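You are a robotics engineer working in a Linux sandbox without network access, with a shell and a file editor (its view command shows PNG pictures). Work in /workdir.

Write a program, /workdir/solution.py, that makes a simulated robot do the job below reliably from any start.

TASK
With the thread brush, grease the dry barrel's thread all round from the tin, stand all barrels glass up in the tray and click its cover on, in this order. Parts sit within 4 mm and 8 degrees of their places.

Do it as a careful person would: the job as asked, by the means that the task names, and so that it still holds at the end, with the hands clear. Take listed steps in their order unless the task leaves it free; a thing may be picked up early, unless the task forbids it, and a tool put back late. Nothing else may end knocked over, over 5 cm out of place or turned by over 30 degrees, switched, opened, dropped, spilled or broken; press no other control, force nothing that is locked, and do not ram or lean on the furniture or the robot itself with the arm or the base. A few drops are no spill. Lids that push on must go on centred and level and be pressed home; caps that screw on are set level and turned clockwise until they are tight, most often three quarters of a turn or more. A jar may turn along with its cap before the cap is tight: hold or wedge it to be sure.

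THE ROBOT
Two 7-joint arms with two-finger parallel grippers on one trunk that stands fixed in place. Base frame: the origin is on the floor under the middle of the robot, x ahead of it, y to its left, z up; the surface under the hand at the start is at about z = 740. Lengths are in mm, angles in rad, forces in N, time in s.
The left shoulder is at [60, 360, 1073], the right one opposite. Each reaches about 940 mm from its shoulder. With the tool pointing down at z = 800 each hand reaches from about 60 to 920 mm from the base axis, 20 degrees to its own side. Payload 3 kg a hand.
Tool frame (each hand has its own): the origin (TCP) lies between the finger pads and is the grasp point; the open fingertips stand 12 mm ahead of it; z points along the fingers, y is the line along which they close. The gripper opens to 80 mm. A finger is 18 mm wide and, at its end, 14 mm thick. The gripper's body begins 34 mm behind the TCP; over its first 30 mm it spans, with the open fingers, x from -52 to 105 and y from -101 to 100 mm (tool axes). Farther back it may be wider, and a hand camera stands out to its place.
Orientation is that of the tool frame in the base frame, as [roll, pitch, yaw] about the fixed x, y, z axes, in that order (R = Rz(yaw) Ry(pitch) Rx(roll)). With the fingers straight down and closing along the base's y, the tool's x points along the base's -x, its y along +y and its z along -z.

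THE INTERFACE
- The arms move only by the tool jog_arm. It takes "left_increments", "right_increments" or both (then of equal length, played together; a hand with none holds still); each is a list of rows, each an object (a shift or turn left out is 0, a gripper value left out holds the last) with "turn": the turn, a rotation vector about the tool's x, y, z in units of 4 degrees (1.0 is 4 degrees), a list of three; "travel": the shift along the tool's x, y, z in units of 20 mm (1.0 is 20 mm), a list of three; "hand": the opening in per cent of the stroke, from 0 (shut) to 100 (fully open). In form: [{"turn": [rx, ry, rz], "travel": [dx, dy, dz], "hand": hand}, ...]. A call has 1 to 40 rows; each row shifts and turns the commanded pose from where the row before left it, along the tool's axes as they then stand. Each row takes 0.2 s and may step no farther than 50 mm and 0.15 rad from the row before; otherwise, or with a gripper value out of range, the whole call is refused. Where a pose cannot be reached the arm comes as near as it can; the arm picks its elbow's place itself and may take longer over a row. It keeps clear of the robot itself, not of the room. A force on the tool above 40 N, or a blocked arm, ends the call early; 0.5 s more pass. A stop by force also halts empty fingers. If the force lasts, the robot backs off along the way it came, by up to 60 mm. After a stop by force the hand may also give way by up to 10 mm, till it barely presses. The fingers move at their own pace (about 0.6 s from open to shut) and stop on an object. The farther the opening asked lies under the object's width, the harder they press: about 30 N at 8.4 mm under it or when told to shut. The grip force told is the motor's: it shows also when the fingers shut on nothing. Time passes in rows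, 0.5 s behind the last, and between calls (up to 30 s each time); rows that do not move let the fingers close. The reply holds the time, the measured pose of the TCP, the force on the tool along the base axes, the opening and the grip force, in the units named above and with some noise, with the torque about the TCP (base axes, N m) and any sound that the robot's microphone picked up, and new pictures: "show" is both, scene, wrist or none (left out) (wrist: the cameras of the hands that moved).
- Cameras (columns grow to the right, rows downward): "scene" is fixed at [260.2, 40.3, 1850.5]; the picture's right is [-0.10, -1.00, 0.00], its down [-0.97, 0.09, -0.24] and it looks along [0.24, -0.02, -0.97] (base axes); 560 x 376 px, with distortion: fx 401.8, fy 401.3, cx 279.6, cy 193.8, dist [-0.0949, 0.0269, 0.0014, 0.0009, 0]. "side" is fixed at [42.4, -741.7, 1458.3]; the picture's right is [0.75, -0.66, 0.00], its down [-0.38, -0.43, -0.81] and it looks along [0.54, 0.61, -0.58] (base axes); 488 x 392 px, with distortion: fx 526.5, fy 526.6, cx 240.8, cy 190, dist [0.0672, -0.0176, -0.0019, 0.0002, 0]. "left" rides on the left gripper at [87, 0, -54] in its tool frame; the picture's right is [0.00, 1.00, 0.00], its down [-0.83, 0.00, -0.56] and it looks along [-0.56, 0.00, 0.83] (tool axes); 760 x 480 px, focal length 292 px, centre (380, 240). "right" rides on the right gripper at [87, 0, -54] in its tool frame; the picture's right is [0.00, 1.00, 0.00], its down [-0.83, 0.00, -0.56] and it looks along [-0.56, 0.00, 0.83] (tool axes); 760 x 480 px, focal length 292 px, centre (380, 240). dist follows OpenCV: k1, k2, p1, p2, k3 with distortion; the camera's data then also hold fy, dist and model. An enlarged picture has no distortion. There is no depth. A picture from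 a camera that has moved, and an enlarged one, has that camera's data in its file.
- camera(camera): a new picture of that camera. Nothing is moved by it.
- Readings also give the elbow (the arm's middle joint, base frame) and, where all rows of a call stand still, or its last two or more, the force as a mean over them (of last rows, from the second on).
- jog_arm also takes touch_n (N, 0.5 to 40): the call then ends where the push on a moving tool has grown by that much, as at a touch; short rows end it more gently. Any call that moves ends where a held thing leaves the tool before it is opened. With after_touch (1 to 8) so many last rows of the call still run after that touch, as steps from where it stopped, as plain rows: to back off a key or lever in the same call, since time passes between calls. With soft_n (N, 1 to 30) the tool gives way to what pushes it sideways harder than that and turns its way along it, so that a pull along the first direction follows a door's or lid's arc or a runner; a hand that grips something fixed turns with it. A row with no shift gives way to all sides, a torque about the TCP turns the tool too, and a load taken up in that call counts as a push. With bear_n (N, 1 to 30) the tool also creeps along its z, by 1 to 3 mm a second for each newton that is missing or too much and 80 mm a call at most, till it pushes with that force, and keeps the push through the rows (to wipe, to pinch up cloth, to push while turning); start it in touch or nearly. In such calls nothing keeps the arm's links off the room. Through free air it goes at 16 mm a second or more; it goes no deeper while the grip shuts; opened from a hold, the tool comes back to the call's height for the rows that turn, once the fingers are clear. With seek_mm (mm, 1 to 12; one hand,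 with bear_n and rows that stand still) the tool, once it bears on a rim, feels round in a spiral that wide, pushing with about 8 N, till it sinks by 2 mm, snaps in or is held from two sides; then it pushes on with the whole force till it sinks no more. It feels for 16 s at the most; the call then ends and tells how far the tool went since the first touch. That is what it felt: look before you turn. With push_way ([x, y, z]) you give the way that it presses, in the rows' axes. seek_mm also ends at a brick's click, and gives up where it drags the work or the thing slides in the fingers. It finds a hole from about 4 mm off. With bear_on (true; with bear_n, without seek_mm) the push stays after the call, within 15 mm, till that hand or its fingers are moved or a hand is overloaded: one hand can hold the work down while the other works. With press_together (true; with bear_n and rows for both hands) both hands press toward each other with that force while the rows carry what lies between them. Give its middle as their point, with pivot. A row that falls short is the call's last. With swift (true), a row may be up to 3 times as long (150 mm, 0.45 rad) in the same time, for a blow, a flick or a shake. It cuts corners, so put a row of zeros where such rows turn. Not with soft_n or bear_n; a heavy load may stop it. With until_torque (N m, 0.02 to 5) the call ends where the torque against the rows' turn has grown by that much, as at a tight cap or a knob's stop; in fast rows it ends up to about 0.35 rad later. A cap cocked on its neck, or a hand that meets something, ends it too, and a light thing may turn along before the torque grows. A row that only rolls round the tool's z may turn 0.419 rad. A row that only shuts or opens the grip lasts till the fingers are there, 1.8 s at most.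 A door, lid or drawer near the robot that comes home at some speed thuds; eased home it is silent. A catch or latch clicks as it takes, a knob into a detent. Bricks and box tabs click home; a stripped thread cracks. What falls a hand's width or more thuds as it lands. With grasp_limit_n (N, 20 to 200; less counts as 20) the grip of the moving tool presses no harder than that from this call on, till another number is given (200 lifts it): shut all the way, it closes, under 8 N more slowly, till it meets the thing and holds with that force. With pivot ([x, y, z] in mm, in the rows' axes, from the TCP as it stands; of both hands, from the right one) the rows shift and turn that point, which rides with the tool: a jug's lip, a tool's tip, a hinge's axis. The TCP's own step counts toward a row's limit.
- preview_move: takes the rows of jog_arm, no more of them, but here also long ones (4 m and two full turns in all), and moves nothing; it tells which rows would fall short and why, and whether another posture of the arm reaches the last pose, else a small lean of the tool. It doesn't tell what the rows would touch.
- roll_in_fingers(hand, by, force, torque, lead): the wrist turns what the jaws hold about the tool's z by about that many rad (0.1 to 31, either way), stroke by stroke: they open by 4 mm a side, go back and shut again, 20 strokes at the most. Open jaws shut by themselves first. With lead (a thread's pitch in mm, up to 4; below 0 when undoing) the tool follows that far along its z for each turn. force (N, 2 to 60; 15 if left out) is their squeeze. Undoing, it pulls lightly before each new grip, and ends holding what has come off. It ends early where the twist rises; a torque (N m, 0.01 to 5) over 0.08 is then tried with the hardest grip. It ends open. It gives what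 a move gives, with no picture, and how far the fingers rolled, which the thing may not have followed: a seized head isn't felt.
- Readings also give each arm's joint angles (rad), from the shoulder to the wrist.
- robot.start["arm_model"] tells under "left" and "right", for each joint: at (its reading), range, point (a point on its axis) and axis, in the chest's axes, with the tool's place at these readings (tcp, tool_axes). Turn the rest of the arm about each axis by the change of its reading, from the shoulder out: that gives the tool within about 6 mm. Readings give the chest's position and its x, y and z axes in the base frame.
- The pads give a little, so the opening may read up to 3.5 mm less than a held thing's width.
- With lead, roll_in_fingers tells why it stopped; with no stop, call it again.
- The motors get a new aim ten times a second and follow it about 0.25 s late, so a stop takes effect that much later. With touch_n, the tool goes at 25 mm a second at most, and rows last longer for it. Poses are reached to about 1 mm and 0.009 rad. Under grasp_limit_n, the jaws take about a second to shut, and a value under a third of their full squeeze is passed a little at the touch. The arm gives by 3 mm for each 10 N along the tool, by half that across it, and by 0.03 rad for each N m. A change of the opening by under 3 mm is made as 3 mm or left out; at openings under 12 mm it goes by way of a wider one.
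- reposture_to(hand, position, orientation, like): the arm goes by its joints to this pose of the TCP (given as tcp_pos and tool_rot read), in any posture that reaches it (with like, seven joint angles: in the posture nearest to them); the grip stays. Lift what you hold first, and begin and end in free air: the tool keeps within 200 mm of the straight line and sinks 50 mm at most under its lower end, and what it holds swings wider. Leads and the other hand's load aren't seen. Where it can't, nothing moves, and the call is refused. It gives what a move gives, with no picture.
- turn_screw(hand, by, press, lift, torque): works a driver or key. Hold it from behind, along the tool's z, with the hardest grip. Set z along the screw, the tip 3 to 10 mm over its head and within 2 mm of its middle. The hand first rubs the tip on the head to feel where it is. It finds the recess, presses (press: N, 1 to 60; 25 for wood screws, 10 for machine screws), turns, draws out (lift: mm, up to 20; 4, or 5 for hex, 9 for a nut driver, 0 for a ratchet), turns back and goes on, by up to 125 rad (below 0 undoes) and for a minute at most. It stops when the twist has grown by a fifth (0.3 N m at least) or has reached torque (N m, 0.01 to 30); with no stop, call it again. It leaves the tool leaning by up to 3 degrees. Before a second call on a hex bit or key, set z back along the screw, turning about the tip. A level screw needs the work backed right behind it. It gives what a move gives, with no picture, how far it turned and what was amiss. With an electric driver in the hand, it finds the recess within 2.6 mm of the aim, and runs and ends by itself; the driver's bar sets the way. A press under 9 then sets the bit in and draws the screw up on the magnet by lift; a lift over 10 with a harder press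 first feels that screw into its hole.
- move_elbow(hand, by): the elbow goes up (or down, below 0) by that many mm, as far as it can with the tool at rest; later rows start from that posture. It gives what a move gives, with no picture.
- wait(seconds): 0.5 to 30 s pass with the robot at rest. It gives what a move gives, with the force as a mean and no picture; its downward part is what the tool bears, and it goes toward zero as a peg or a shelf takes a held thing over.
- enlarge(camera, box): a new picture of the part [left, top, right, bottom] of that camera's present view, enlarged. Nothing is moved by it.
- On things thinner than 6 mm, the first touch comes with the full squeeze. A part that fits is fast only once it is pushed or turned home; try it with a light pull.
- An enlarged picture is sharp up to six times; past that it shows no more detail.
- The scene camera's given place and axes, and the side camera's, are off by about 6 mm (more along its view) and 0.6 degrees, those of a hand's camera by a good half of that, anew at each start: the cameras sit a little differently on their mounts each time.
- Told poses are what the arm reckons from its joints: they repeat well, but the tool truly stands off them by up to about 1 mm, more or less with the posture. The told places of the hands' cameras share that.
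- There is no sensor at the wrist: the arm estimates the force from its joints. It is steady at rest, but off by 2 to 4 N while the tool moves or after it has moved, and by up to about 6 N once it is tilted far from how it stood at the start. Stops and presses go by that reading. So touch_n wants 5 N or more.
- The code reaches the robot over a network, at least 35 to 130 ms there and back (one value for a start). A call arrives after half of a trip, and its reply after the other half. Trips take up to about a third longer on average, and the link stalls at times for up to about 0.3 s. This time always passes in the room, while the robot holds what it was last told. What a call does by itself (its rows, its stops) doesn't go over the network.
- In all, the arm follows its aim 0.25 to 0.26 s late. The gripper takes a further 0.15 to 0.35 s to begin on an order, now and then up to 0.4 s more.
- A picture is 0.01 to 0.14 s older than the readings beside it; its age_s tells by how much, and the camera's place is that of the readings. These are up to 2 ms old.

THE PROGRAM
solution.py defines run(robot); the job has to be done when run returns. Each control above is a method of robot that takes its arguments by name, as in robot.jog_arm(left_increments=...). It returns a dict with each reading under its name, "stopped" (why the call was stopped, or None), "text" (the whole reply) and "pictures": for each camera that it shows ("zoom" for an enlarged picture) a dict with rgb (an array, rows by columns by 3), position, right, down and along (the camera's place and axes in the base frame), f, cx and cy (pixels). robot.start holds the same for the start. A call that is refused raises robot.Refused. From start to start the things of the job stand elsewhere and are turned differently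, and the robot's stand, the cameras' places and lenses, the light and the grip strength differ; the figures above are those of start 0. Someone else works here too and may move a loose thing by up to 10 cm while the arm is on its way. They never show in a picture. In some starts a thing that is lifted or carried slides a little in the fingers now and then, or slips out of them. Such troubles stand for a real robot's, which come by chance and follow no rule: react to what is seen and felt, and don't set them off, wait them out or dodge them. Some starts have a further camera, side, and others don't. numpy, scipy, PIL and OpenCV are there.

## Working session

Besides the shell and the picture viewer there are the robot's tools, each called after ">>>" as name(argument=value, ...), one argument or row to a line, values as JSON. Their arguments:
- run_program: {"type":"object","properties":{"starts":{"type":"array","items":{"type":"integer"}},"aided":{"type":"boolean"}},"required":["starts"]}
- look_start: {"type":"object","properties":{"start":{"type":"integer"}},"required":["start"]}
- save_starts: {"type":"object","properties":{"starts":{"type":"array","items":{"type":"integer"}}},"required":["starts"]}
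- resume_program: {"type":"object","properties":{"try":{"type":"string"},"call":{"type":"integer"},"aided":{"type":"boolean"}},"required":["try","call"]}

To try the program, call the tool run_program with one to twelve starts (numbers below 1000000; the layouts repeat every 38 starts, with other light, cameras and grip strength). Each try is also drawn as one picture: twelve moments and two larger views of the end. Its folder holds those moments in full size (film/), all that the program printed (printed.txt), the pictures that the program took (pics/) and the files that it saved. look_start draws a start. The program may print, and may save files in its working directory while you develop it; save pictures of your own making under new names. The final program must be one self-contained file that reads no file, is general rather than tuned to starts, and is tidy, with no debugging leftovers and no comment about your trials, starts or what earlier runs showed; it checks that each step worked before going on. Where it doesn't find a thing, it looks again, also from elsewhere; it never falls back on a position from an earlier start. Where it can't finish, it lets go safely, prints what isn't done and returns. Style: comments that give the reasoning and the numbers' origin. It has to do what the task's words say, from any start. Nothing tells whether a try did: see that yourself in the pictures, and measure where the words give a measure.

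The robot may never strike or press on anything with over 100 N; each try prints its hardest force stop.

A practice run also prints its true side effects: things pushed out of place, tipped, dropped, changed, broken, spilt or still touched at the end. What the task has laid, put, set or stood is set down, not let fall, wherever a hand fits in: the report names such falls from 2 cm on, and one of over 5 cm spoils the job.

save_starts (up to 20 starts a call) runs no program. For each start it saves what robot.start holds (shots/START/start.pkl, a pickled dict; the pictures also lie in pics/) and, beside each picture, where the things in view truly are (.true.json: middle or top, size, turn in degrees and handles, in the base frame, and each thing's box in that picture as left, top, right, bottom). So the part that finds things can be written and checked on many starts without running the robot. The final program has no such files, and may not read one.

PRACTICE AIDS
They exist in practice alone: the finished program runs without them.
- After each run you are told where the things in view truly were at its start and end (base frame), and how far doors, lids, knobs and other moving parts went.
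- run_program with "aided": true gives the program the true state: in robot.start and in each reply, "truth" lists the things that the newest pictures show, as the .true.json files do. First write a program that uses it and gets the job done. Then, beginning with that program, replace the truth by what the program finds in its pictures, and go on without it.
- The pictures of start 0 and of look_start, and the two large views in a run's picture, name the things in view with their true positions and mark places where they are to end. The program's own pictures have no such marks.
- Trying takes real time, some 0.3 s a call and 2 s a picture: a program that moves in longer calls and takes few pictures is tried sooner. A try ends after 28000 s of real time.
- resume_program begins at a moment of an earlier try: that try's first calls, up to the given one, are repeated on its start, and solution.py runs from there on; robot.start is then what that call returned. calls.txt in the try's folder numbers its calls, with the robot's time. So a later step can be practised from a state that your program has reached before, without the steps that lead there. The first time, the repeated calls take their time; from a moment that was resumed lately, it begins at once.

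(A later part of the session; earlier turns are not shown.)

View /workdir/view/a.png

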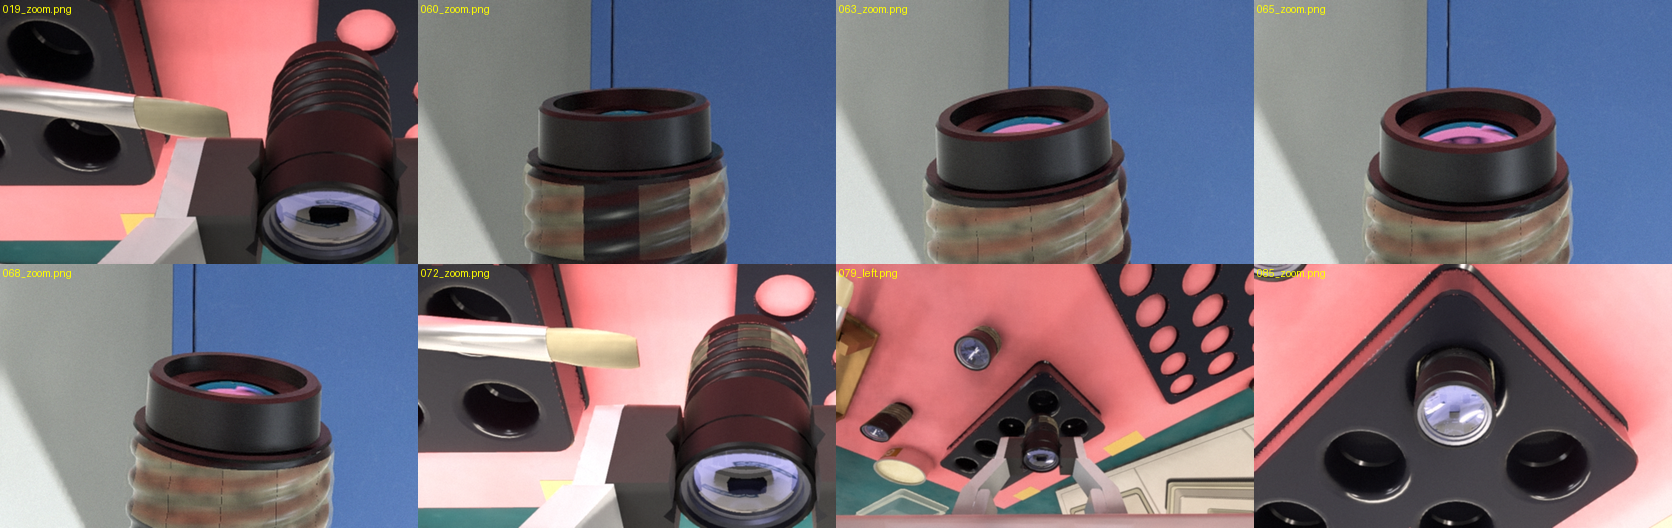

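```bash
cd /workdir; ls; echo ------; cat lib0.py; echo ------; cat vis0.py; echo -----; cat solution.py
```

```text
lay.py
lay.txt
lib0.py
meas.py
off0.npy
pics
runs
sheet.py
shots
solution.py
start0
view
vis0.py
------
import numpy as np, pickle, time
from scipy.spatial.transform import Rotation as Rot
from PIL import Image
np.set_printoptions(suppress=True,precision=3,linewidth=150)
def rpy(r): return Rot.from_euler('xyz', r).as_matrix()
DOWN=np.array([[-1.,0,0],[0,1,0],[0,0,-1]])
def Rz(a): return Rot.from_rotvec([0,0,a]).as_matrix()
def Ry(a): return Rot.from_rotvec([0,a,0]).as_matrix()
def Rx(a): return Rot.from_rotvec([a,0,0]).as_matrix()
# pose = x,y,z,yaw,lean,roll ; lean>0: fingers point along heading (camera side low)
def ori(q): return Rz(q[3])@Ry(-q[4])@DOWN@Rz(q[5])
def P(p,yaw=0,lean=0,roll=0): return np.array([*p,yaw,lean,roll],float)
class Bot:
    def __init__(s,robot):
        s.r=robot; s.last=dict(robot.start); s.n=0
        s.q={h:P(s.pose(h)[0]) for h in('left','right')}
        s.cmd={h:s.pose(h) for h in s.q}
        for h in s.q:
            R=s.pose(h)[1]; y=R[:,1]; s.q[h][3]=np.arctan2(-y[0],y[1]); z=Rz(-s.q[h][3])@R[:,2]; s.q[h][4]=np.arctan2(z[0],-z[2])
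    def pose(s,h): return np.array(s.last[h+'_tcp_pos'],float), rpy(s.last[h+'_tool_rot'])
    def rows(s,h,qs,hand=None,step=40,astep=0.13,n=None):
        p0,R0=s.cmd[h]; q0=s.q[h].copy(); q0[:3]=p0
        out=[]
        for q1 in qs:
            m=n or int(max(1,np.ceil(np.linalg.norm((q1-q0)[:3])/step),np.ceil(np.linalg.norm((q1-q0)[3:])/astep)))
            for i in range(1,m+1):
                q=q0+(q1-q0)*i/m; R=ori(q)
                row={'travel':(R0.T@(q[:3]-p0)/20).tolist(),'turn':(np.degrees(Rot.from_matrix(R0.T@R).as_rotvec())/4).tolist()}
                if hand is not None: row['hand']=hand/0.8
                out.append(row); p0,R0=q[:3],R
            q0=q1
        return out
    def jog(s,h,rows,**k):
        r=s.r.jog_arm(**{h+'_increments':rows},**k); s.last.update(r); return r
    def go(s,h,*qs,hand=None,step=40,astep=0.13,rest=0,say=True,**k):
        rows=s.rows(h,qs,hand,step,astep)+[{}]*rest
        while rows:
            r=s.jog(h,rows[:40],**k); rows=rows[40:]
            if r['stopped']: break
        s.q[h]=qs[-1].copy(); s.cmd[h]=(s.q[h][:3].copy(),ori(s.q[h]))
        if r['stopped'] or 'out of reach' in r['text']: s.cmd[h]=s.pose(h)
        if say: s.say(h,r)
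        return r
    def say(s,h,r):
        p,Q=s.pose(h); q=s.q[h]
        extra=[l for l in r['text'].split('\n') if l and not l.startswith(('left_','right_','t:','chest')) and 'joints allow' not in l]
        print(h,np.round(q,2),'err',np.round(p-q[:3],1),np.round(Rot.from_matrix(Q@ori(q).T).as_rotvec(),3),r['stopped'],'F',r[h+'_wrist_force'],'w',r[h+'_gripper_width'],r[h+'_finger_force'],'t',r['t'],extra or '')
    def zoom(s,cam,box):
        return s.r.enlarge(camera=cam,box=[int(b) for b in box])['pictures']['zoom']
    def cam(s,h):
        p,R=s.pose(h); C=R@np.array([[0,1,0],[-0.8272,0,-0.5619],[-0.5619,0,0.8272]]).T
        return dict(position=p+R@[87,0,-54],right=C[:,0],down=C[:,1],along=C[:,2],f=292.1,cx=380,cy=240)
    def peek(s,h,t,half):
        c=s.cam(h); t=np.array(t,float); u=project(c,t); w=min(240,half*c['f']/((t-c['position'])@c['along']))
        u=np.clip(u,[w*760/480,w],[760-w*760/480,480-w])
        return s.zoom(h,[u[0]-w*760/480,u[1]-w,u[0]+w*760/480,u[1]+w])
    def look(s,h,target,back,up,yaw=0,half=45,lean=0):
        q=P([0,0,0],yaw,lean); t=np.array(target,float)
        q[:3]=t+Rz(yaw)@np.array([-back,0,up])-ori(q)@[87,0,-54.]
        s.go(h,q,rest=2)
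        return s.peek(h,t,half)
def project(c,P):
    d=np.array(P,float)-c['position']
    z=d@c['along']
    return np.stack([c['cx']+c['f']*(d@c['right'])/z, c['cy']+c['f']*(d@c['down'])/z],-1)
------
import numpy as np, cv2, json
from PIL import Image
from scipy.spatial.transform import Rotation as Rot
from scipy.optimize import least_squares
from scipy.ndimage import map_coordinates
np.set_printoptions(suppress=True,precision=3,linewidth=150)
def load(f):
    d=json.load(open(f.replace('.png','.json'))); d['rgb']=np.array(Image.open(f).convert('RGB')); return d
class View:
    def __init__(s,d,off=np.zeros(6)):
        s.rgb=d['rgb']; s.f=d['f']; s.c=np.array([d['cx'],d['cy']],float)
        s.p0=np.array(d['position'],float); s.C0=np.array([d['right'],d['down'],d['along']],float).T
        s.set(off)
    def set(s,off):
        s.p=s.p0+s.C0@off[:3]; s.C=s.C0@Rot.from_rotvec(np.radians(off[3:])).as_matrix()
    def px(s,P):
        d=(np.asarray(P,float)-s.p)@s.C
        return s.c+s.f*d[...,:2]/d[...,2:]-0.5
    def onz(s,u,z):
        u=np.asarray(u,float); d=np.concatenate([(u+0.5-s.c)/s.f,np.ones(u.shape[:-1]+(1,))],-1)@s.C.T
        return s.p+d*((z-s.p[2])/d[...,2:])
def ring(r,z,n=48):
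    a=np.arange(n)*2*np.pi/n; return np.stack([r*np.cos(a),r*np.sin(a),np.full(n,z*1.)],1)
def rrect(L,W,r,z):
    a=np.concatenate([np.linspace(0,np.pi/2,7)+k*np.pi/2 for k in range(4)])
    sx=np.repeat([1,-1,-1,1],7); sy=np.repeat([1,1,-1,-1],7)
    return np.stack([sx*(L/2-r)+r*np.cos(a),sy*(W/2-r)+r*np.sin(a),np.full(28,z*1.)],1)
def place(P,x,y,a,z=0):
    c,s=np.cos(a),np.sin(a); return P@np.array([[c,s,0],[-s,c,0],[0,0,1]])+[x,y,z]
def edges(v,P,chan,reach,thr=4,gap=5):
    u=v.px(P); h=cv2.convexHull(u.astype(np.float32),returnPoints=False)[:,0]
    I=[];J=[];T=[]
    for i,j in zip(h,np.roll(h,-1)):
        n=max(1,int(np.linalg.norm(u[i]-u[j])/gap)); I+=[i]*n;J+=[j]*n;T+=list((np.arange(n)+.5)/n)
    I,J,T=np.array(I),np.array(J),np.array(T)[:,None]
    m=v.px(P[I]*(1-T)+P[J]*T); d=u[J]-u[I]; n=np.stack([d[:,1],-d[:,0]],1); n/=np.linalg.norm(n,axis=1,keepdims=True)+1e-9
    n*=np.sign(((m-u.mean(0))*n).sum(1,keepdims=True))
    s=np.arange(-reach-1,reach+1.01,.5); q=m[:,None]+s[None,:,None]*n[:,None]
    prof=map_coordinates(chan,[q[...,1],q[...,0]],order=1,mode='nearest')
    g=prof[:,4:]-prof[:,:-4]; s=s[2:-2]
    k=np.clip(g.argmax(1),1,len(s)-2); r=np.arange(len(k))
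    a,b,c=g[r,k-1],g[r,k],g[r,k+1]
    o=s[k]+.25*np.clip((a-c)/(a-2*b+c-1e-9),-2,2)
    H,W=chan.shape
    ok=(b>thr)&(b>=a)&(b>=c)&(m[:,0]>3)&(m[:,0]<W-4)&(m[:,1]>3)&(m[:,1]<H-4)
    return I[ok],J[ok],T[ok],n[ok],(m+o[:,None]*n)[ok]
-----
exec(open('/workdir/lib0.py').read())
def run(robot):
    b=Bot(robot); L,R='left','right'
    T={t['name']:t for t in robot.start['truth']}
    d=np.array(T['dry barrel']['centre']); br=np.array(T['thread brush']['centre']); tin=np.array(T['grease tin']['centre'])
    b.go(R,P((450,-250,950)),say=False)
    b.go(L,P((600,100,950)),P((d[0],d[1],840)),hand=40,say=False)
    b.go(L,P((d[0],d[1],785.5)),step=15,rest=1)
    b.go(L,P((d[0],d[1],785.5)),hand=0,rest=3)
    W=np.array([520,120,870.]); foot=W[2]-34.5
    b.go(L,P((d[0],d[1],870)),P(W),step=25,say=False)
    g=np.radians(22); H=np.pi/2
    gp=br+[0,-35,0]
    b.go(R,P(gp+[0,0,70],H,g),hand=28,say=False)
    b.go(R,P(gp,H,g),step=15,rest=1,say=False)
    b.go(R,P(gp,H,g),hand=0,rest=3)
    b.go(R,P(gp+[0,0,70],H,g),step=20,say=False)
    tip=np.array([-140*np.cos(g),0,140*np.sin(g)])
    def at(p,el,yaw=H):
        q=P((0,0,0),yaw,g+el); q[:3]=np.array(p)-ori(q)@tip; return q
    el=np.radians(-45)
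    b.go(R,at((tin[0],tin[1],820),el),at((tin[0],tin[1],780),el),say=False)
    b.go(R,at((tin[0],tin[1],765.5),el),step=8,rest=3)
    b.go(R,at((tin[0],tin[1],830),el),step=15,say=False)
    el=np.radians(10)
    def near(gap,h,yaw): return at(np.array([W[0],W[1],foot+h])-(12+gap)*np.array([np.cos(yaw),np.sin(yaw),0]),el,yaw)
    b.go(R,near(50,10,H),near(8,10,H),rest=1)
    b.peek(L,(520,95,foot+10),25)
    b.go(L,P(W,1.35),say=False)
    def one(h,yaw,to):
        b.go(R,near(10,h,yaw),say=False)
        b.go(R,near(1,h,yaw),step=5,rest=2)
        way=ori(b.q[R]).T@[np.cos(yaw),np.sin(yaw),0]
        r=b.jog(R,[{}]*6,bear_n=3,bear_on=True,push_way=way.tolist()); b.say(R,r)
        for k in (.5,1):
            r=b.go(L,P(W,b.q[L][3]+(to-b.q[L][3])*k),astep=.11,say=False); b.say(R,r)
        b.cmd[R]=b.pose(R)
        b.go(R,near(10,h,yaw),step=8,rest=1)
    one(9,H+.6,-3.95); one(16,H+.6,1.35); b.go(R,near(10,16,H),say=False)
    one(16,H-.6,-3.95); one(9,H-.6,1.35)
    b.go(R,near(10,10,H),near(25,-30,H))
    for a in (1.3,-0.2,-1.7,-3.2):
        b.go(L,P(W,a),say=False)
        b.peek(R,(520,120,foot+12),16)
    b.go(L,P(W,0),say=False)
    b.go(R,near(8,10,H),rest=1)
    b.peek(L,(520,95,foot+10),25)
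    b.go(R,near(60,10,H),P(gp+[0,0,70],H,g),say=False)
    b.go(R,P(gp+[0,0,1],H,g),step=10,rest=1)
    b.go(R,P(gp+[0,0,1],H,g),hand=28,rest=3)
    b.go(R,P(gp+[0,0,70],H,g),P((450,-300,950)),say=False)
    pk=np.array([590-22.5,-45+67.5])
    b.go(L,P((*pk,830),-0.78),rest=1)
    robot.camera(camera=L)
    b.go(L,P((*pk,800),-0.78),step=10,rest=1)
    b.go(L,P((*pk,780),-0.78),step=4,touch_n=6)
    b.go(L,P(b.pose(L)[0],-0.78),hand=34,rest=3)
    b.go(L,P((*pk,860),-0.78),step=15)
    b.peek(L,(*pk,775),40)
```

```bash
cd /workdir; cat lay.py; cat sheet.py; head -c 6000 lay.txt; ls runs; ls runs/011_start0; ls runs/011_start0/pics | tail -20
```

```text
import json,glob,pickle,sys
def things(s):
    out={}
    for c in ['scene','side','left','right']:
        try: d=json.load(open(f'shots/{s}/pics/000_{c}.true.json'))
        except: continue
        for t in d['things']:
            out[(t['name'],tuple(t['centre']))]=t
    return list(out.values())
if __name__=='__main__':
  for s in range(38):
    d=pickle.load(open(f'shots/{s}/start.pkl','rb'))
    print('---',s,d['left_tcp_pos'],d['right_tcp_pos'],d['chest position'],list(d['pictures']),d['pictures']['scene']['position'])
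    th=things(s)
    fb=[tuple(int(x) for x in t['centre'][:2]) for t in th if t['name']=='finished barrel']
    for t in sorted(th,key=lambda t:t['name']):
        if t['name']!='finished barrel': print('   ',t['name'],[int(x) for x in t['centre']],[int(x) for x in t['size']],t['yaw'],t['tilt'],t['foot_top_z'],{k:v for k,v in t.items() if k not in('name','centre','size','yaw','tilt','foot_top_z','box')} or '')
    print('    fb',len(fb),fb,set((tuple(t['size']),t['tilt'],tuple(t['foot_top_z'])) for t in th if t['name']=='finished barrel'))
import sys,glob
from PIL import Image, ImageDraw
def sheet(fs,out,cols=2,scale=1.0):
    ims=[Image.open(f).convert('RGB') for f in fs]
    w=int(max(i.size[0] for i in ims)*scale);h=int(max(i.size[1] for i in ims)*scale)
    S=Image.new('RGB',(w*cols,h*((len(ims)+cols-1)//cols)))
    for i,(f,im) in enumerate(zip(fs,ims)):
        im=im.resize((int(im.size[0]*scale),int(im.size[1]*scale)),Image.LANCZOS)
        ImageDraw.Draw(im).text((3,3),f.split('/')[-1],fill=(255,255,0))
        S.paste(im,((i%cols)*w,(i//cols)*h))
    S.save(out)
if __name__=='__main__':
    sheet(sys.argv[4:],sys.argv[1],int(sys.argv[2]),float(sys.argv[3]))
--- 0 [585.2, 364.8, 1083.8] [616.7, -133.5, 1071.3] [0.1, 0.1, 1072.9] ['scene', 'right', 'left', 'side'] [ 260.2   40.3 1850.5]
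    dry barrel [692, -39, 770] [24, 24, 36] -128.0 0 [752.0, 788.0] 
    grease tin [517, -193, 762] [61, 61, 20] -81.0 0 [752.0, 772.0] 
    lot hole plate [575, 165, 754] [103, 205, 4] -94.0 0 [752.0, 756.0] 
    small blister tray [590, -45, 763] [188, 98, 22] -90.0 0 [752.0, 774.0] 
    small clear cover [575, -422, 762] [195, 105, 45] 80.0 0 [740.0, 785.0] 
    thread brush [420, -95, 774] [210, 9, 8] 90.0 0 [769.0, 779.0] 
    tray leaflet [860, 80, 873] [420, 193, 265] -96.0 0 [740.0, 1005.0] 
    fb 7 [(427, 76), (493, 280), (499, 26), (677, 278), (476, -104), (708, 184), (586, 253)] {((24.0, 24.0, 36.0), 0, (752.0, 788.0))}
--- 1 [478.9, 78.6, 1005.0] [461.2, -287.6, 994.7] [-0.0, 0.0, 1073.1] ['scene', 'right', 'left', 'side'] [ 424.7 -241.9 1830.2]
    dry barrel [508, -169, 770] [24, 24, 36] 128.0 0 [752.0, 788.0] 
    grease tin [654, -207, 762] [61, 61, 20] -96.0 0 [752.0, 772.0] 
    lot hole plate [725, 65, 754] [103, 205, 4] -94.0 0 [752.0, 756.0] 
    small blister tray [793, -234, 763] [188, 98, 22] -89.0 0 [752.0, 774.0] 
    small clear cover [734, -535, 762] [195, 105, 45] 94.0 0 [740.0, 785.0] 
    thread brush [570, -195, 774] [210, 9, 8] 90.0 0 [769.0, 779.0] 
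    fb 7 [(667, -81), (577, -9), (770, 167), (787, -88), (561, 47), (816, 125), (736, -60)] {((24.0, 24.0, 36.0), 0, (752.0, 788.0))}
--- 2 [463.1, 305.6, 1010.1] [560.9, -180.2, 995.7] [-0.1, 0.0, 1073.0] ['scene', 'right', 'left', 'side'] [ 335.5   -8.6 1851.2]
    dry barrel [738, 274, 770] [24, 24, 36] 45.0 0 [752.0, 788.0] 
    grease tin [640, -167, 762] [61, 61, 20] -106.0 0 [752.0, 772.0] 
    lot hole plate [675, 165, 754] [103, 205, 4] -94.0 0 [752.0, 756.0] 
    small blister tray [680, -12, 763] [188, 98, 22] 90.0 0 [752.0, 774.0] 
    small clear cover [589, -409, 762] [195, 105, 45] 107.0 0 [740.0, 785.0] 
    thread brush [520, -95, 774] [210, 9, 8] 90.0 0 [769.0, 779.0] 
    fb 7 [(526, 41), (599, 70), (552, 234), (658, 253), (588, 20), (777, 45), (770, -182)] {((24.0, 24.0, 36.0), 0, (752.0, 788.0))}
--- 3 [591.6, 206.7, 1034.0] [537.3, -362.4, 1051.9] [-0.1, 0.1, 1073.0] ['scene', 'right', 'left', 'side'] [ 165.2 -328.  2109.8]
    dry barrel [483, 95, 770] [24, 24, 36] -93.0 0 [752.0, 788.0] 
    grease tin [554, -241, 762] [61, 61, 20] -104.0 0 [752.0, 772.0] 
    lot hole plate [625, 65, 754] [103, 205, 4] -94.0 0 [752.0, 756.0] 
    small blister tray [672, -175, 763] [188, 98, 22] -84.0 0 [752.0, 774.0] 
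    small clear cover [577, -460, 762] [195, 105, 45] -161.0 0 [740.0, 785.0] 
    thread brush [470, -195, 774] [210, 9, 8] 90.0 0 [769.0, 779.0] 
    tray leaflet [905, -14, 873] [420, 193, 265] -87.0 0 [740.0, 1005.0] 
    fb 7 [(554, -52), (480, -52), (519, -150), (660, -20), (428, -131), (569, -105), (702, 168)] {((24.0, 24.0, 36.0), 0, (752.0, 788.0))}
--- 4 [514.8, 110.4, 1016.8] [421.2, -362.4, 998.3] [-0.2, 0.0, 1072.9] ['scene', 'right', 'left', 'side'] [ 403.4 -361.6 1749.7]
    dry barrel [447, -48, 770] [24, 24, 36] 58.0 0 [752.0, 788.0] 
    grease tin [590, -347, 762] [61, 61, 20] -93.0 0 [752.0, 772.0] 
    lot hole plate [625, 15, 754] [103, 205, 4] -94.0 0 [752.0, 756.0] 
    small blister tray [631, -184, 763] [188, 98, 22] 65.0 0 [752.0, 774.0] 
    small clear cover [509, -467, 762] [195, 105, 45] -8.0 0 [740.0, 785.0] 
    thread brush [470, -245, 774] [210, 9, 8] 90.0 0 [769.0, 779.0] 
    fb 7 [(442, 9), (504, -95), (718, 78), (758, -233), (589, 184), (509, -22), (663, 117)] {((24.0, 24.0, 36.0), 0, (752.0, 788.0)), ((24.0, 24.0, 36.0), 90, (735.0, 769.0))}
--- 5 [501.7, 327.1, 1096.8] [481.3, -63.0, 1045.2] [-0.0, -0.2, 1073.0] ['scene', 'right', 'left', 'side'] [ 423.9   44.6 1843. ]
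    dry barrel [586, 93, 770] [24, 24, 36] -168.0 0 [752.0, 788.0] 
    grease tin [664, -85, 762] [61, 61, 20] -111.0 0 [752.0, 772.0] 
    lot hole plate [725, 215, 754] [103, 205, 4] -94.0 0 [752.0, 756.0] 
    small blister tray [735, 59, 763] [188, 98, 22] 30.0 0 [752.0, 774.0] 
    small clear cover [855, -300, 762] [195, 105, 45] -7.0 0 [740.0, 785.0] 
    thread brush [570, -45, 774] [210, 9, 8] 90.0 0 [769.0, 779.0] 
    fb 7 [(816, 310), (547, 281), (545, 192), (891, 194), (582, 142), (710, 304), (800, -118)] {((24.0, 24.0, 36.0), 0, (752.0, 788.0)), ((24.0, 24.0, 36.0), 90, (736.0, 769.0))}
--- 6 [660.6, 193.1, 1090.4] [591.4, -317.9, 1051.0] [0.0, 0.1, 1073.0] ['scene', 'right', 'left', 'side'] [ 425.9 -302.  1841.1]
    dry barrel [625, -56, 770] [24, 24, 36] 154.0 0 [752.0, 788.0] 
    grease tin [632, -156, 762] [61, 61, 20] -106.0 0 [752.0, 772.0] 
    lot hole plate [725, 165, 754] [103, 205, 4] -94.0 0 [752.0, 756.0] 
    small blister tray [757, -60, 763] [188, 98, 22] -88.0 0 [752.0, 774.0] 
    small clear cover [669, -478, 762] [195, 105, 45] -69.0 0 [740.0, 785.0] 
    thread brush [570, -95, 774] [210, 9, 8] 90.0 0 [769.0, 779.0] 
    fb 7 [(626, 63), (810, 76), (546, 95), (840, -20), (670, -76), (635, -2), (785, 278)] {((24.0, 24.0, 36.0), 0, (752.0, 788.0))}
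--- 7 [512.5, 279.1, 1084.6] [546.4, -246.2, 1100.7] [-0.2, 0.0, 1073.0] ['scene', 'right', 'left', 'side'] [ 182.1 -156.3 1783.9]
    dry barrel [673, 225, 770] [24, 24, 36] -99.0 0 [752.0, 788.0] 
    grease tin [539, -235, 762] [61, 61, 20] -77.0 0 [752.0, 772.0] 
    lot hole plate [595, 127, 754] [103, 205, 4] -95.0 0 [752.0, 756.0] 
    small blister tray [647, -102, 763] [188, 98, 22] -94.0 0 [752.0, 774.0] 
    small clear cover [539, -446, 762] [195, 105, 45] 144.0 0 [740.0, 785.0] 
    thread brush [470, -145, 774] [210, 9, 8] 90.0 0 [769.0, 779.0] 
    fb 7 [(688, 32), (737, -64), (558, -81), (505, 197), (536, -29), (489, 24), (564, 237)] {((24.0, 24.0, 36.0), 0, (752.0, 788.0))}
--- 8 [522.4, 329.8, 1067.2] [631.4, -137.9, 1007.3] [-0.0, 0.1, 1073.0] ['scene', 'right', 'left', 'side'] [ 223.9 -133.  1788.6]
    dry barrel [662, 128, 770] [24, 24, 36] -121.0 0 [003_start5
004_start0
005_start0
006_start0
007_start0
008_start0
009_start0
010_start0
011_start0
calls.txt
film
film.png
pics
printed.txt
solution.py
000_scene.json
000_scene.png
000_side.json
000_side.png
019_zoom.json
019_zoom.png
060_zoom.json
060_zoom.png
063_zoom.json
063_zoom.png
065_zoom.json
065_zoom.png
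068_zoom.json
068_zoom.png
072_zoom.json
072_zoom.png
079_left.json
079_left.png
085_zoom.json
085_zoom.png
```

View /workdir/runs/011_start0/film.png

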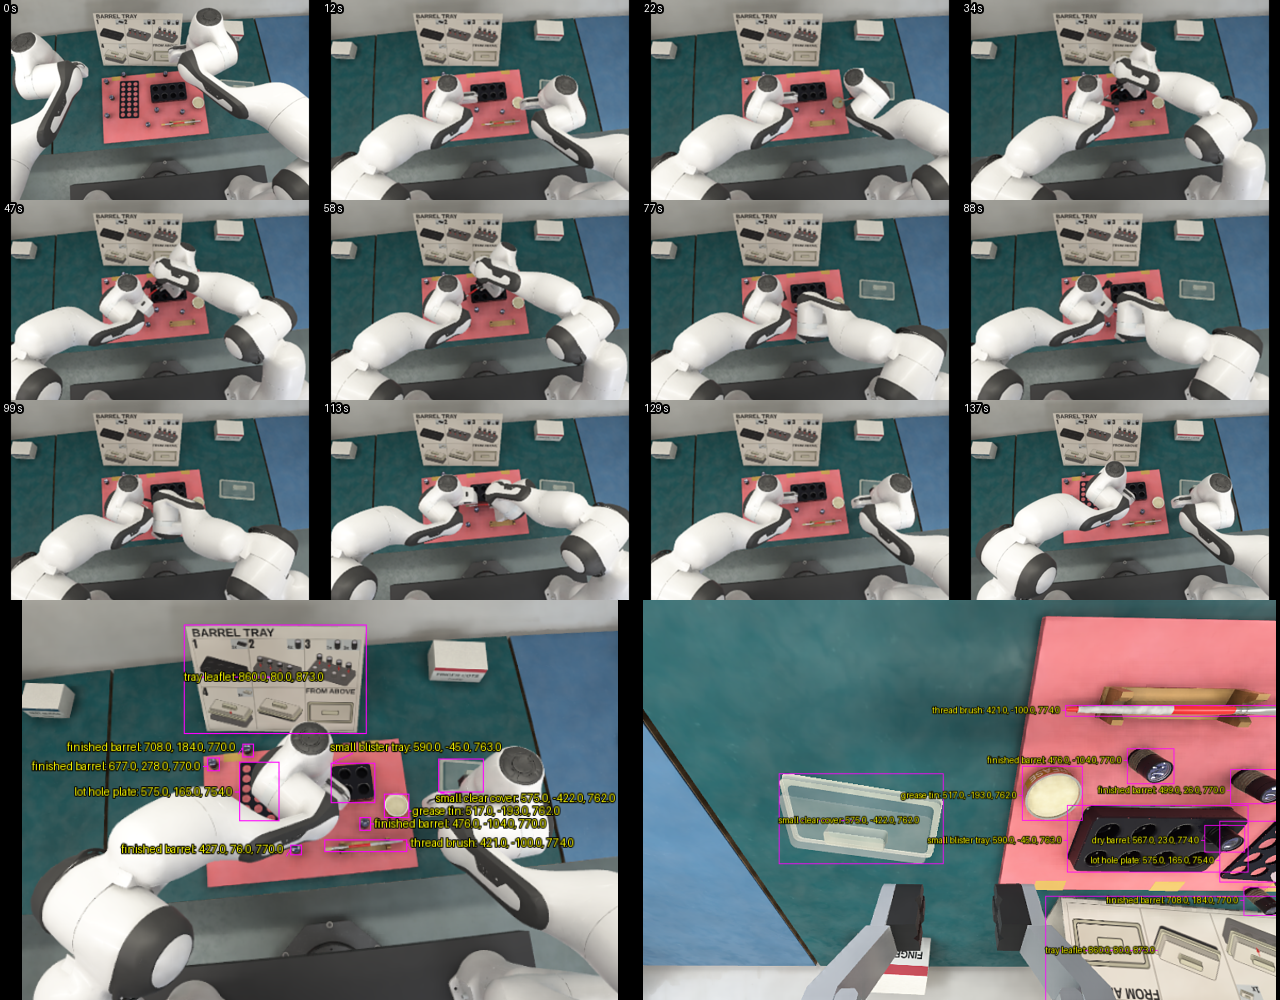

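```bash
cd /workdir; python3 sheet.py view/a.png 2 0.8 runs/011_start0/pics/0{19,60,63,65,68,72}_zoom.png; ls start0/pics; cat runs/011_start0/printed.txt | cut -c1-220
```

```text
000_left.json
000_left.png
000_right.json
000_right.png
000_scene.json
000_scene.png
000_side.json
000_side.png
left [692.  -39.  785.5   0.    0.    0. ] err [-0.6  0.   0.9] [ 0.     0.002 -0.001] None F [-2.2, 0.8, 1.4] w 40.1 0.1 t 6.6 
left [692.  -39.  785.5   0.    0.    0. ] err [-0.7  0.   0.9] [ 0.     0.002 -0.001] None F [-2.3, 0.7, 1.4] w 22.8 30.5 t 8.4 
right [ 420.   -130.    774.      1.57    0.38    0.  ] err [ 0.3  0.2 -0.2] [ 0.002 -0.001 -0.   ] None F [1.6, 0.6, -0.6] w 7.5 29.9 t 18.6 
right [ 517.   -291.99  864.49    1.57   -0.4     0.  ] err [0.9 0.7 0.6] [ 0.005 -0.001  0.002] None F [-1.4, 0.1, 0.1] w 7.5 29.3 t 23.9 
right [520.   -37.87 821.19   1.57   0.56   0.  ] err [ 0.5  1.1 -0.1] [-0.004 -0.001  0.003] None F [-0.1, -1.0, -1.1] w 7.5 29.8 t 28.4 
right [605.19  -4.52 820.19   2.17   0.56   0.  ] err [ 0.7  0.3 -0.2] [-0.005  0.001  0.001] None F [0.9, 0.6, 0.2] w 7.5 30.2 t 34.3 
right [605.19  -4.52 820.19   2.17   0.56   0.  ] err [-0.8  3.4 -0.3] [-0.005  0.001 -0.001] None F [2.5, -2.1, -0.1] w 7.5 30.4 t 36.1 
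right [605.19  -4.52 820.19   2.17   0.56   0.  ] err [-1.3  2.4  0.1] [-0.003  0.002  0.005] None F [1.6, -2.3, -1.7] w 7.5 30.0 t 41.7 
right [605.19  -4.52 820.19   2.17   0.56   0.  ] err [-0.7  3.1  0.1] [-0.003  0.002  0.003] None F [1.6, -1.6, -0.9] w 7.5 29.8 t 47.3 
right [610.27 -11.95 820.19   2.17   0.56   0.  ] err [-1.9  1.5 -0.3] [ 0.005 -0.001  0.002] None F [0.1, 1.5, 0.3] w 7.5 30.0 t 48.5 
right [605.19  -4.52 827.19   2.17   0.56   0.  ] err [-1.4  1.1 -0.3] [ 0.005 -0.001  0.002] None F [0.6, 1.2, 0.8] w 7.5 30.0 t 50.7 
right [605.19  -4.52 827.19   2.17   0.56   0.  ] err [-2.5  3.1 -0.5] [ 0.003 -0.002 -0.001] None F [3.1, -2.6, 0.8] w 7.5 29.8 t 52.5 
right [605.19  -4.52 827.19   2.17   0.56   0.  ] err [-1.1  2.  -0.3] [ 0.005 -0.001 -0.005] None F [3.0, -1.2, 0.0] w 7.5 30.2 t 58.1 
right [605.19  -4.52 827.19   2.17   0.56   0.  ] err [-2.3  2.8 -0.4] [ 0.005 -0.001 -0.003] None F [2.4, -3.0, -0.3] w 7.5 30.3 t 63.7 
right [610.27 -11.95 827.19   2.17   0.56   0.  ] err [-0.7  0.1 -0.4] [-0.004  0.001  0.001] None F [-0.8, 1.1, -0.2] w 7.5 30.1 t 64.9 
right [434.81  -4.52 827.19   0.97   0.56   0.  ] err [-1.2 -0.4 -0.3] [-0.003  0.002  0.003] None F [-0.3, -0.5, -0.8] w 7.5 29.6 t 69.5 
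right [434.81  -4.52 827.19   0.97   0.56   0.  ] err [1.2 2.6 0. ] [-0.001  0.001  0.001] None F [-1.4, -2.1, -1.6] w 7.5 29.7 t 71.3 
right [434.81  -4.52 827.19   0.97   0.56   0.  ] err [ 0.1  2.8 -0.7] [-0.003 -0.002  0.014] None F [-3.2, -1.6, -0.8] w 7.5 29.9 t 76.9 
right [434.81  -4.52 827.19   0.97   0.56   0.  ] err [ 6.1 13.8 -0.6] [-0.006  0.001  0.021] None F [-3.0, 1.4, -2.4] w 8.5 29.8 t 82.5 
right [429.73 -11.95 827.19   0.97   0.56   0.  ] err [2.4 0.1 0.5] [ 0.004 -0.004 -0.016] None F [0.4, 0.7, -1.5] w 7.5 30.4 t 84.1 
right [434.81  -4.52 820.19   0.97   0.56   0.  ] err [ 2.4 -0.3  0.4] [ 0.004 -0.004 -0.016] None F [-0.8, 0.7, -1.8] w 7.5 30.3 t 86.3 
right [434.81  -4.52 820.19   0.97   0.56   0.  ] err [5.6 4.4 0. ] [ 0.004 -0.004 -0.016] None F [-2.0, -0.1, -2.3] w 7.5 29.6 t 88.1 
right [434.81  -4.52 820.19   0.97   0.56   0.  ] err [16.6 16.1  0.6] [ 0.005 -0.002 -0.036] None F [3.9, -1.4, -0.7] w 7.8 29.3 t 93.7 
right [434.81  -4.52 820.19   0.97   0.56   0.  ] err [16.2 16.5  0.9] [ 0.004 -0.002 -0.034] None F [4.7, -1.8, -0.9] w 7.8 30.4 t 99.3 
right [429.73 -11.95 820.19   0.97   0.56   0.  ] err [-0.7  0.6 -0.7] [0.001 0.001 0.02 ] None F [0.5, 0.7, -1.1] w 7.5 29.6 t 101.1 
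right [520.   -54.87 781.19   1.57   0.56   0.  ] err [-0.6  2.3 -0.1] [ 0.001 -0.     0.015] None F [-0.6, 0.2, 0.2] w 7.5 29.8 t 103.1 
right [520.   -37.87 821.19   1.57   0.56   0.  ] err [-0.3  1.3 -0.9] [0.    0.001 0.017] None F [0.3, -0.8, -1.7] w 7.5 29.9 t 120.1 
right [ 420.   -130.    775.      1.57    0.38    0.  ] err [ 0.9  0.3 -0.3] [-0.003 -0.001  0.015] None F [-0.7, -0.1, 0.1] w 7.5 30.0 t 124.0 
right [ 420.   -130.    775.      1.57    0.38    0.  ] err [ 0.9  0.3 -0.3] [-0.003 -0.001  0.015] None F [-0.8, 0.1, -0.3] w 27.5 0.1 t 125.8 
left [567.5   22.5  830.    -0.78   0.     0.  ] err [-0.6 -0.3 -0.1] [-0.003  0.003  0.001] None F [-2.0, 1.0, 1.0] w 22.8 29.8 t 131.4 
left [567.5   22.5  800.    -0.78   0.     0.  ] err [-0.4 -0.4  1.8] [-0.001  0.001  0.001] None F [-3.7, -0.5, 6.1] w 22.8 29.8 t 133.0 
left [567.5   22.5  780.    -0.78   0.     0.  ] err [-0.4 -0.4 21.7] [-0.004 -0.002  0.001] stopped in row 2 (left hand): the force on the tool changed by as much as was asked; the commanded pose now lies on the row's l
left [567.1   22.1  801.7   -0.78   0.     0.  ] err [ 0.  -0.1  0.1] [ 0.005 -0.003  0.001] None F [-1.6, -1.2, 1.7] w 34.0 0.1 t 135.4 
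left [567.5   22.5  860.    -0.78   0.     0.  ] err [-0.1  0.3  0. ] [ 0.004 -0.001  0.001] None F [-1.6, 0.6, -1.4] w 34.0 0.0 t 136.8 
```

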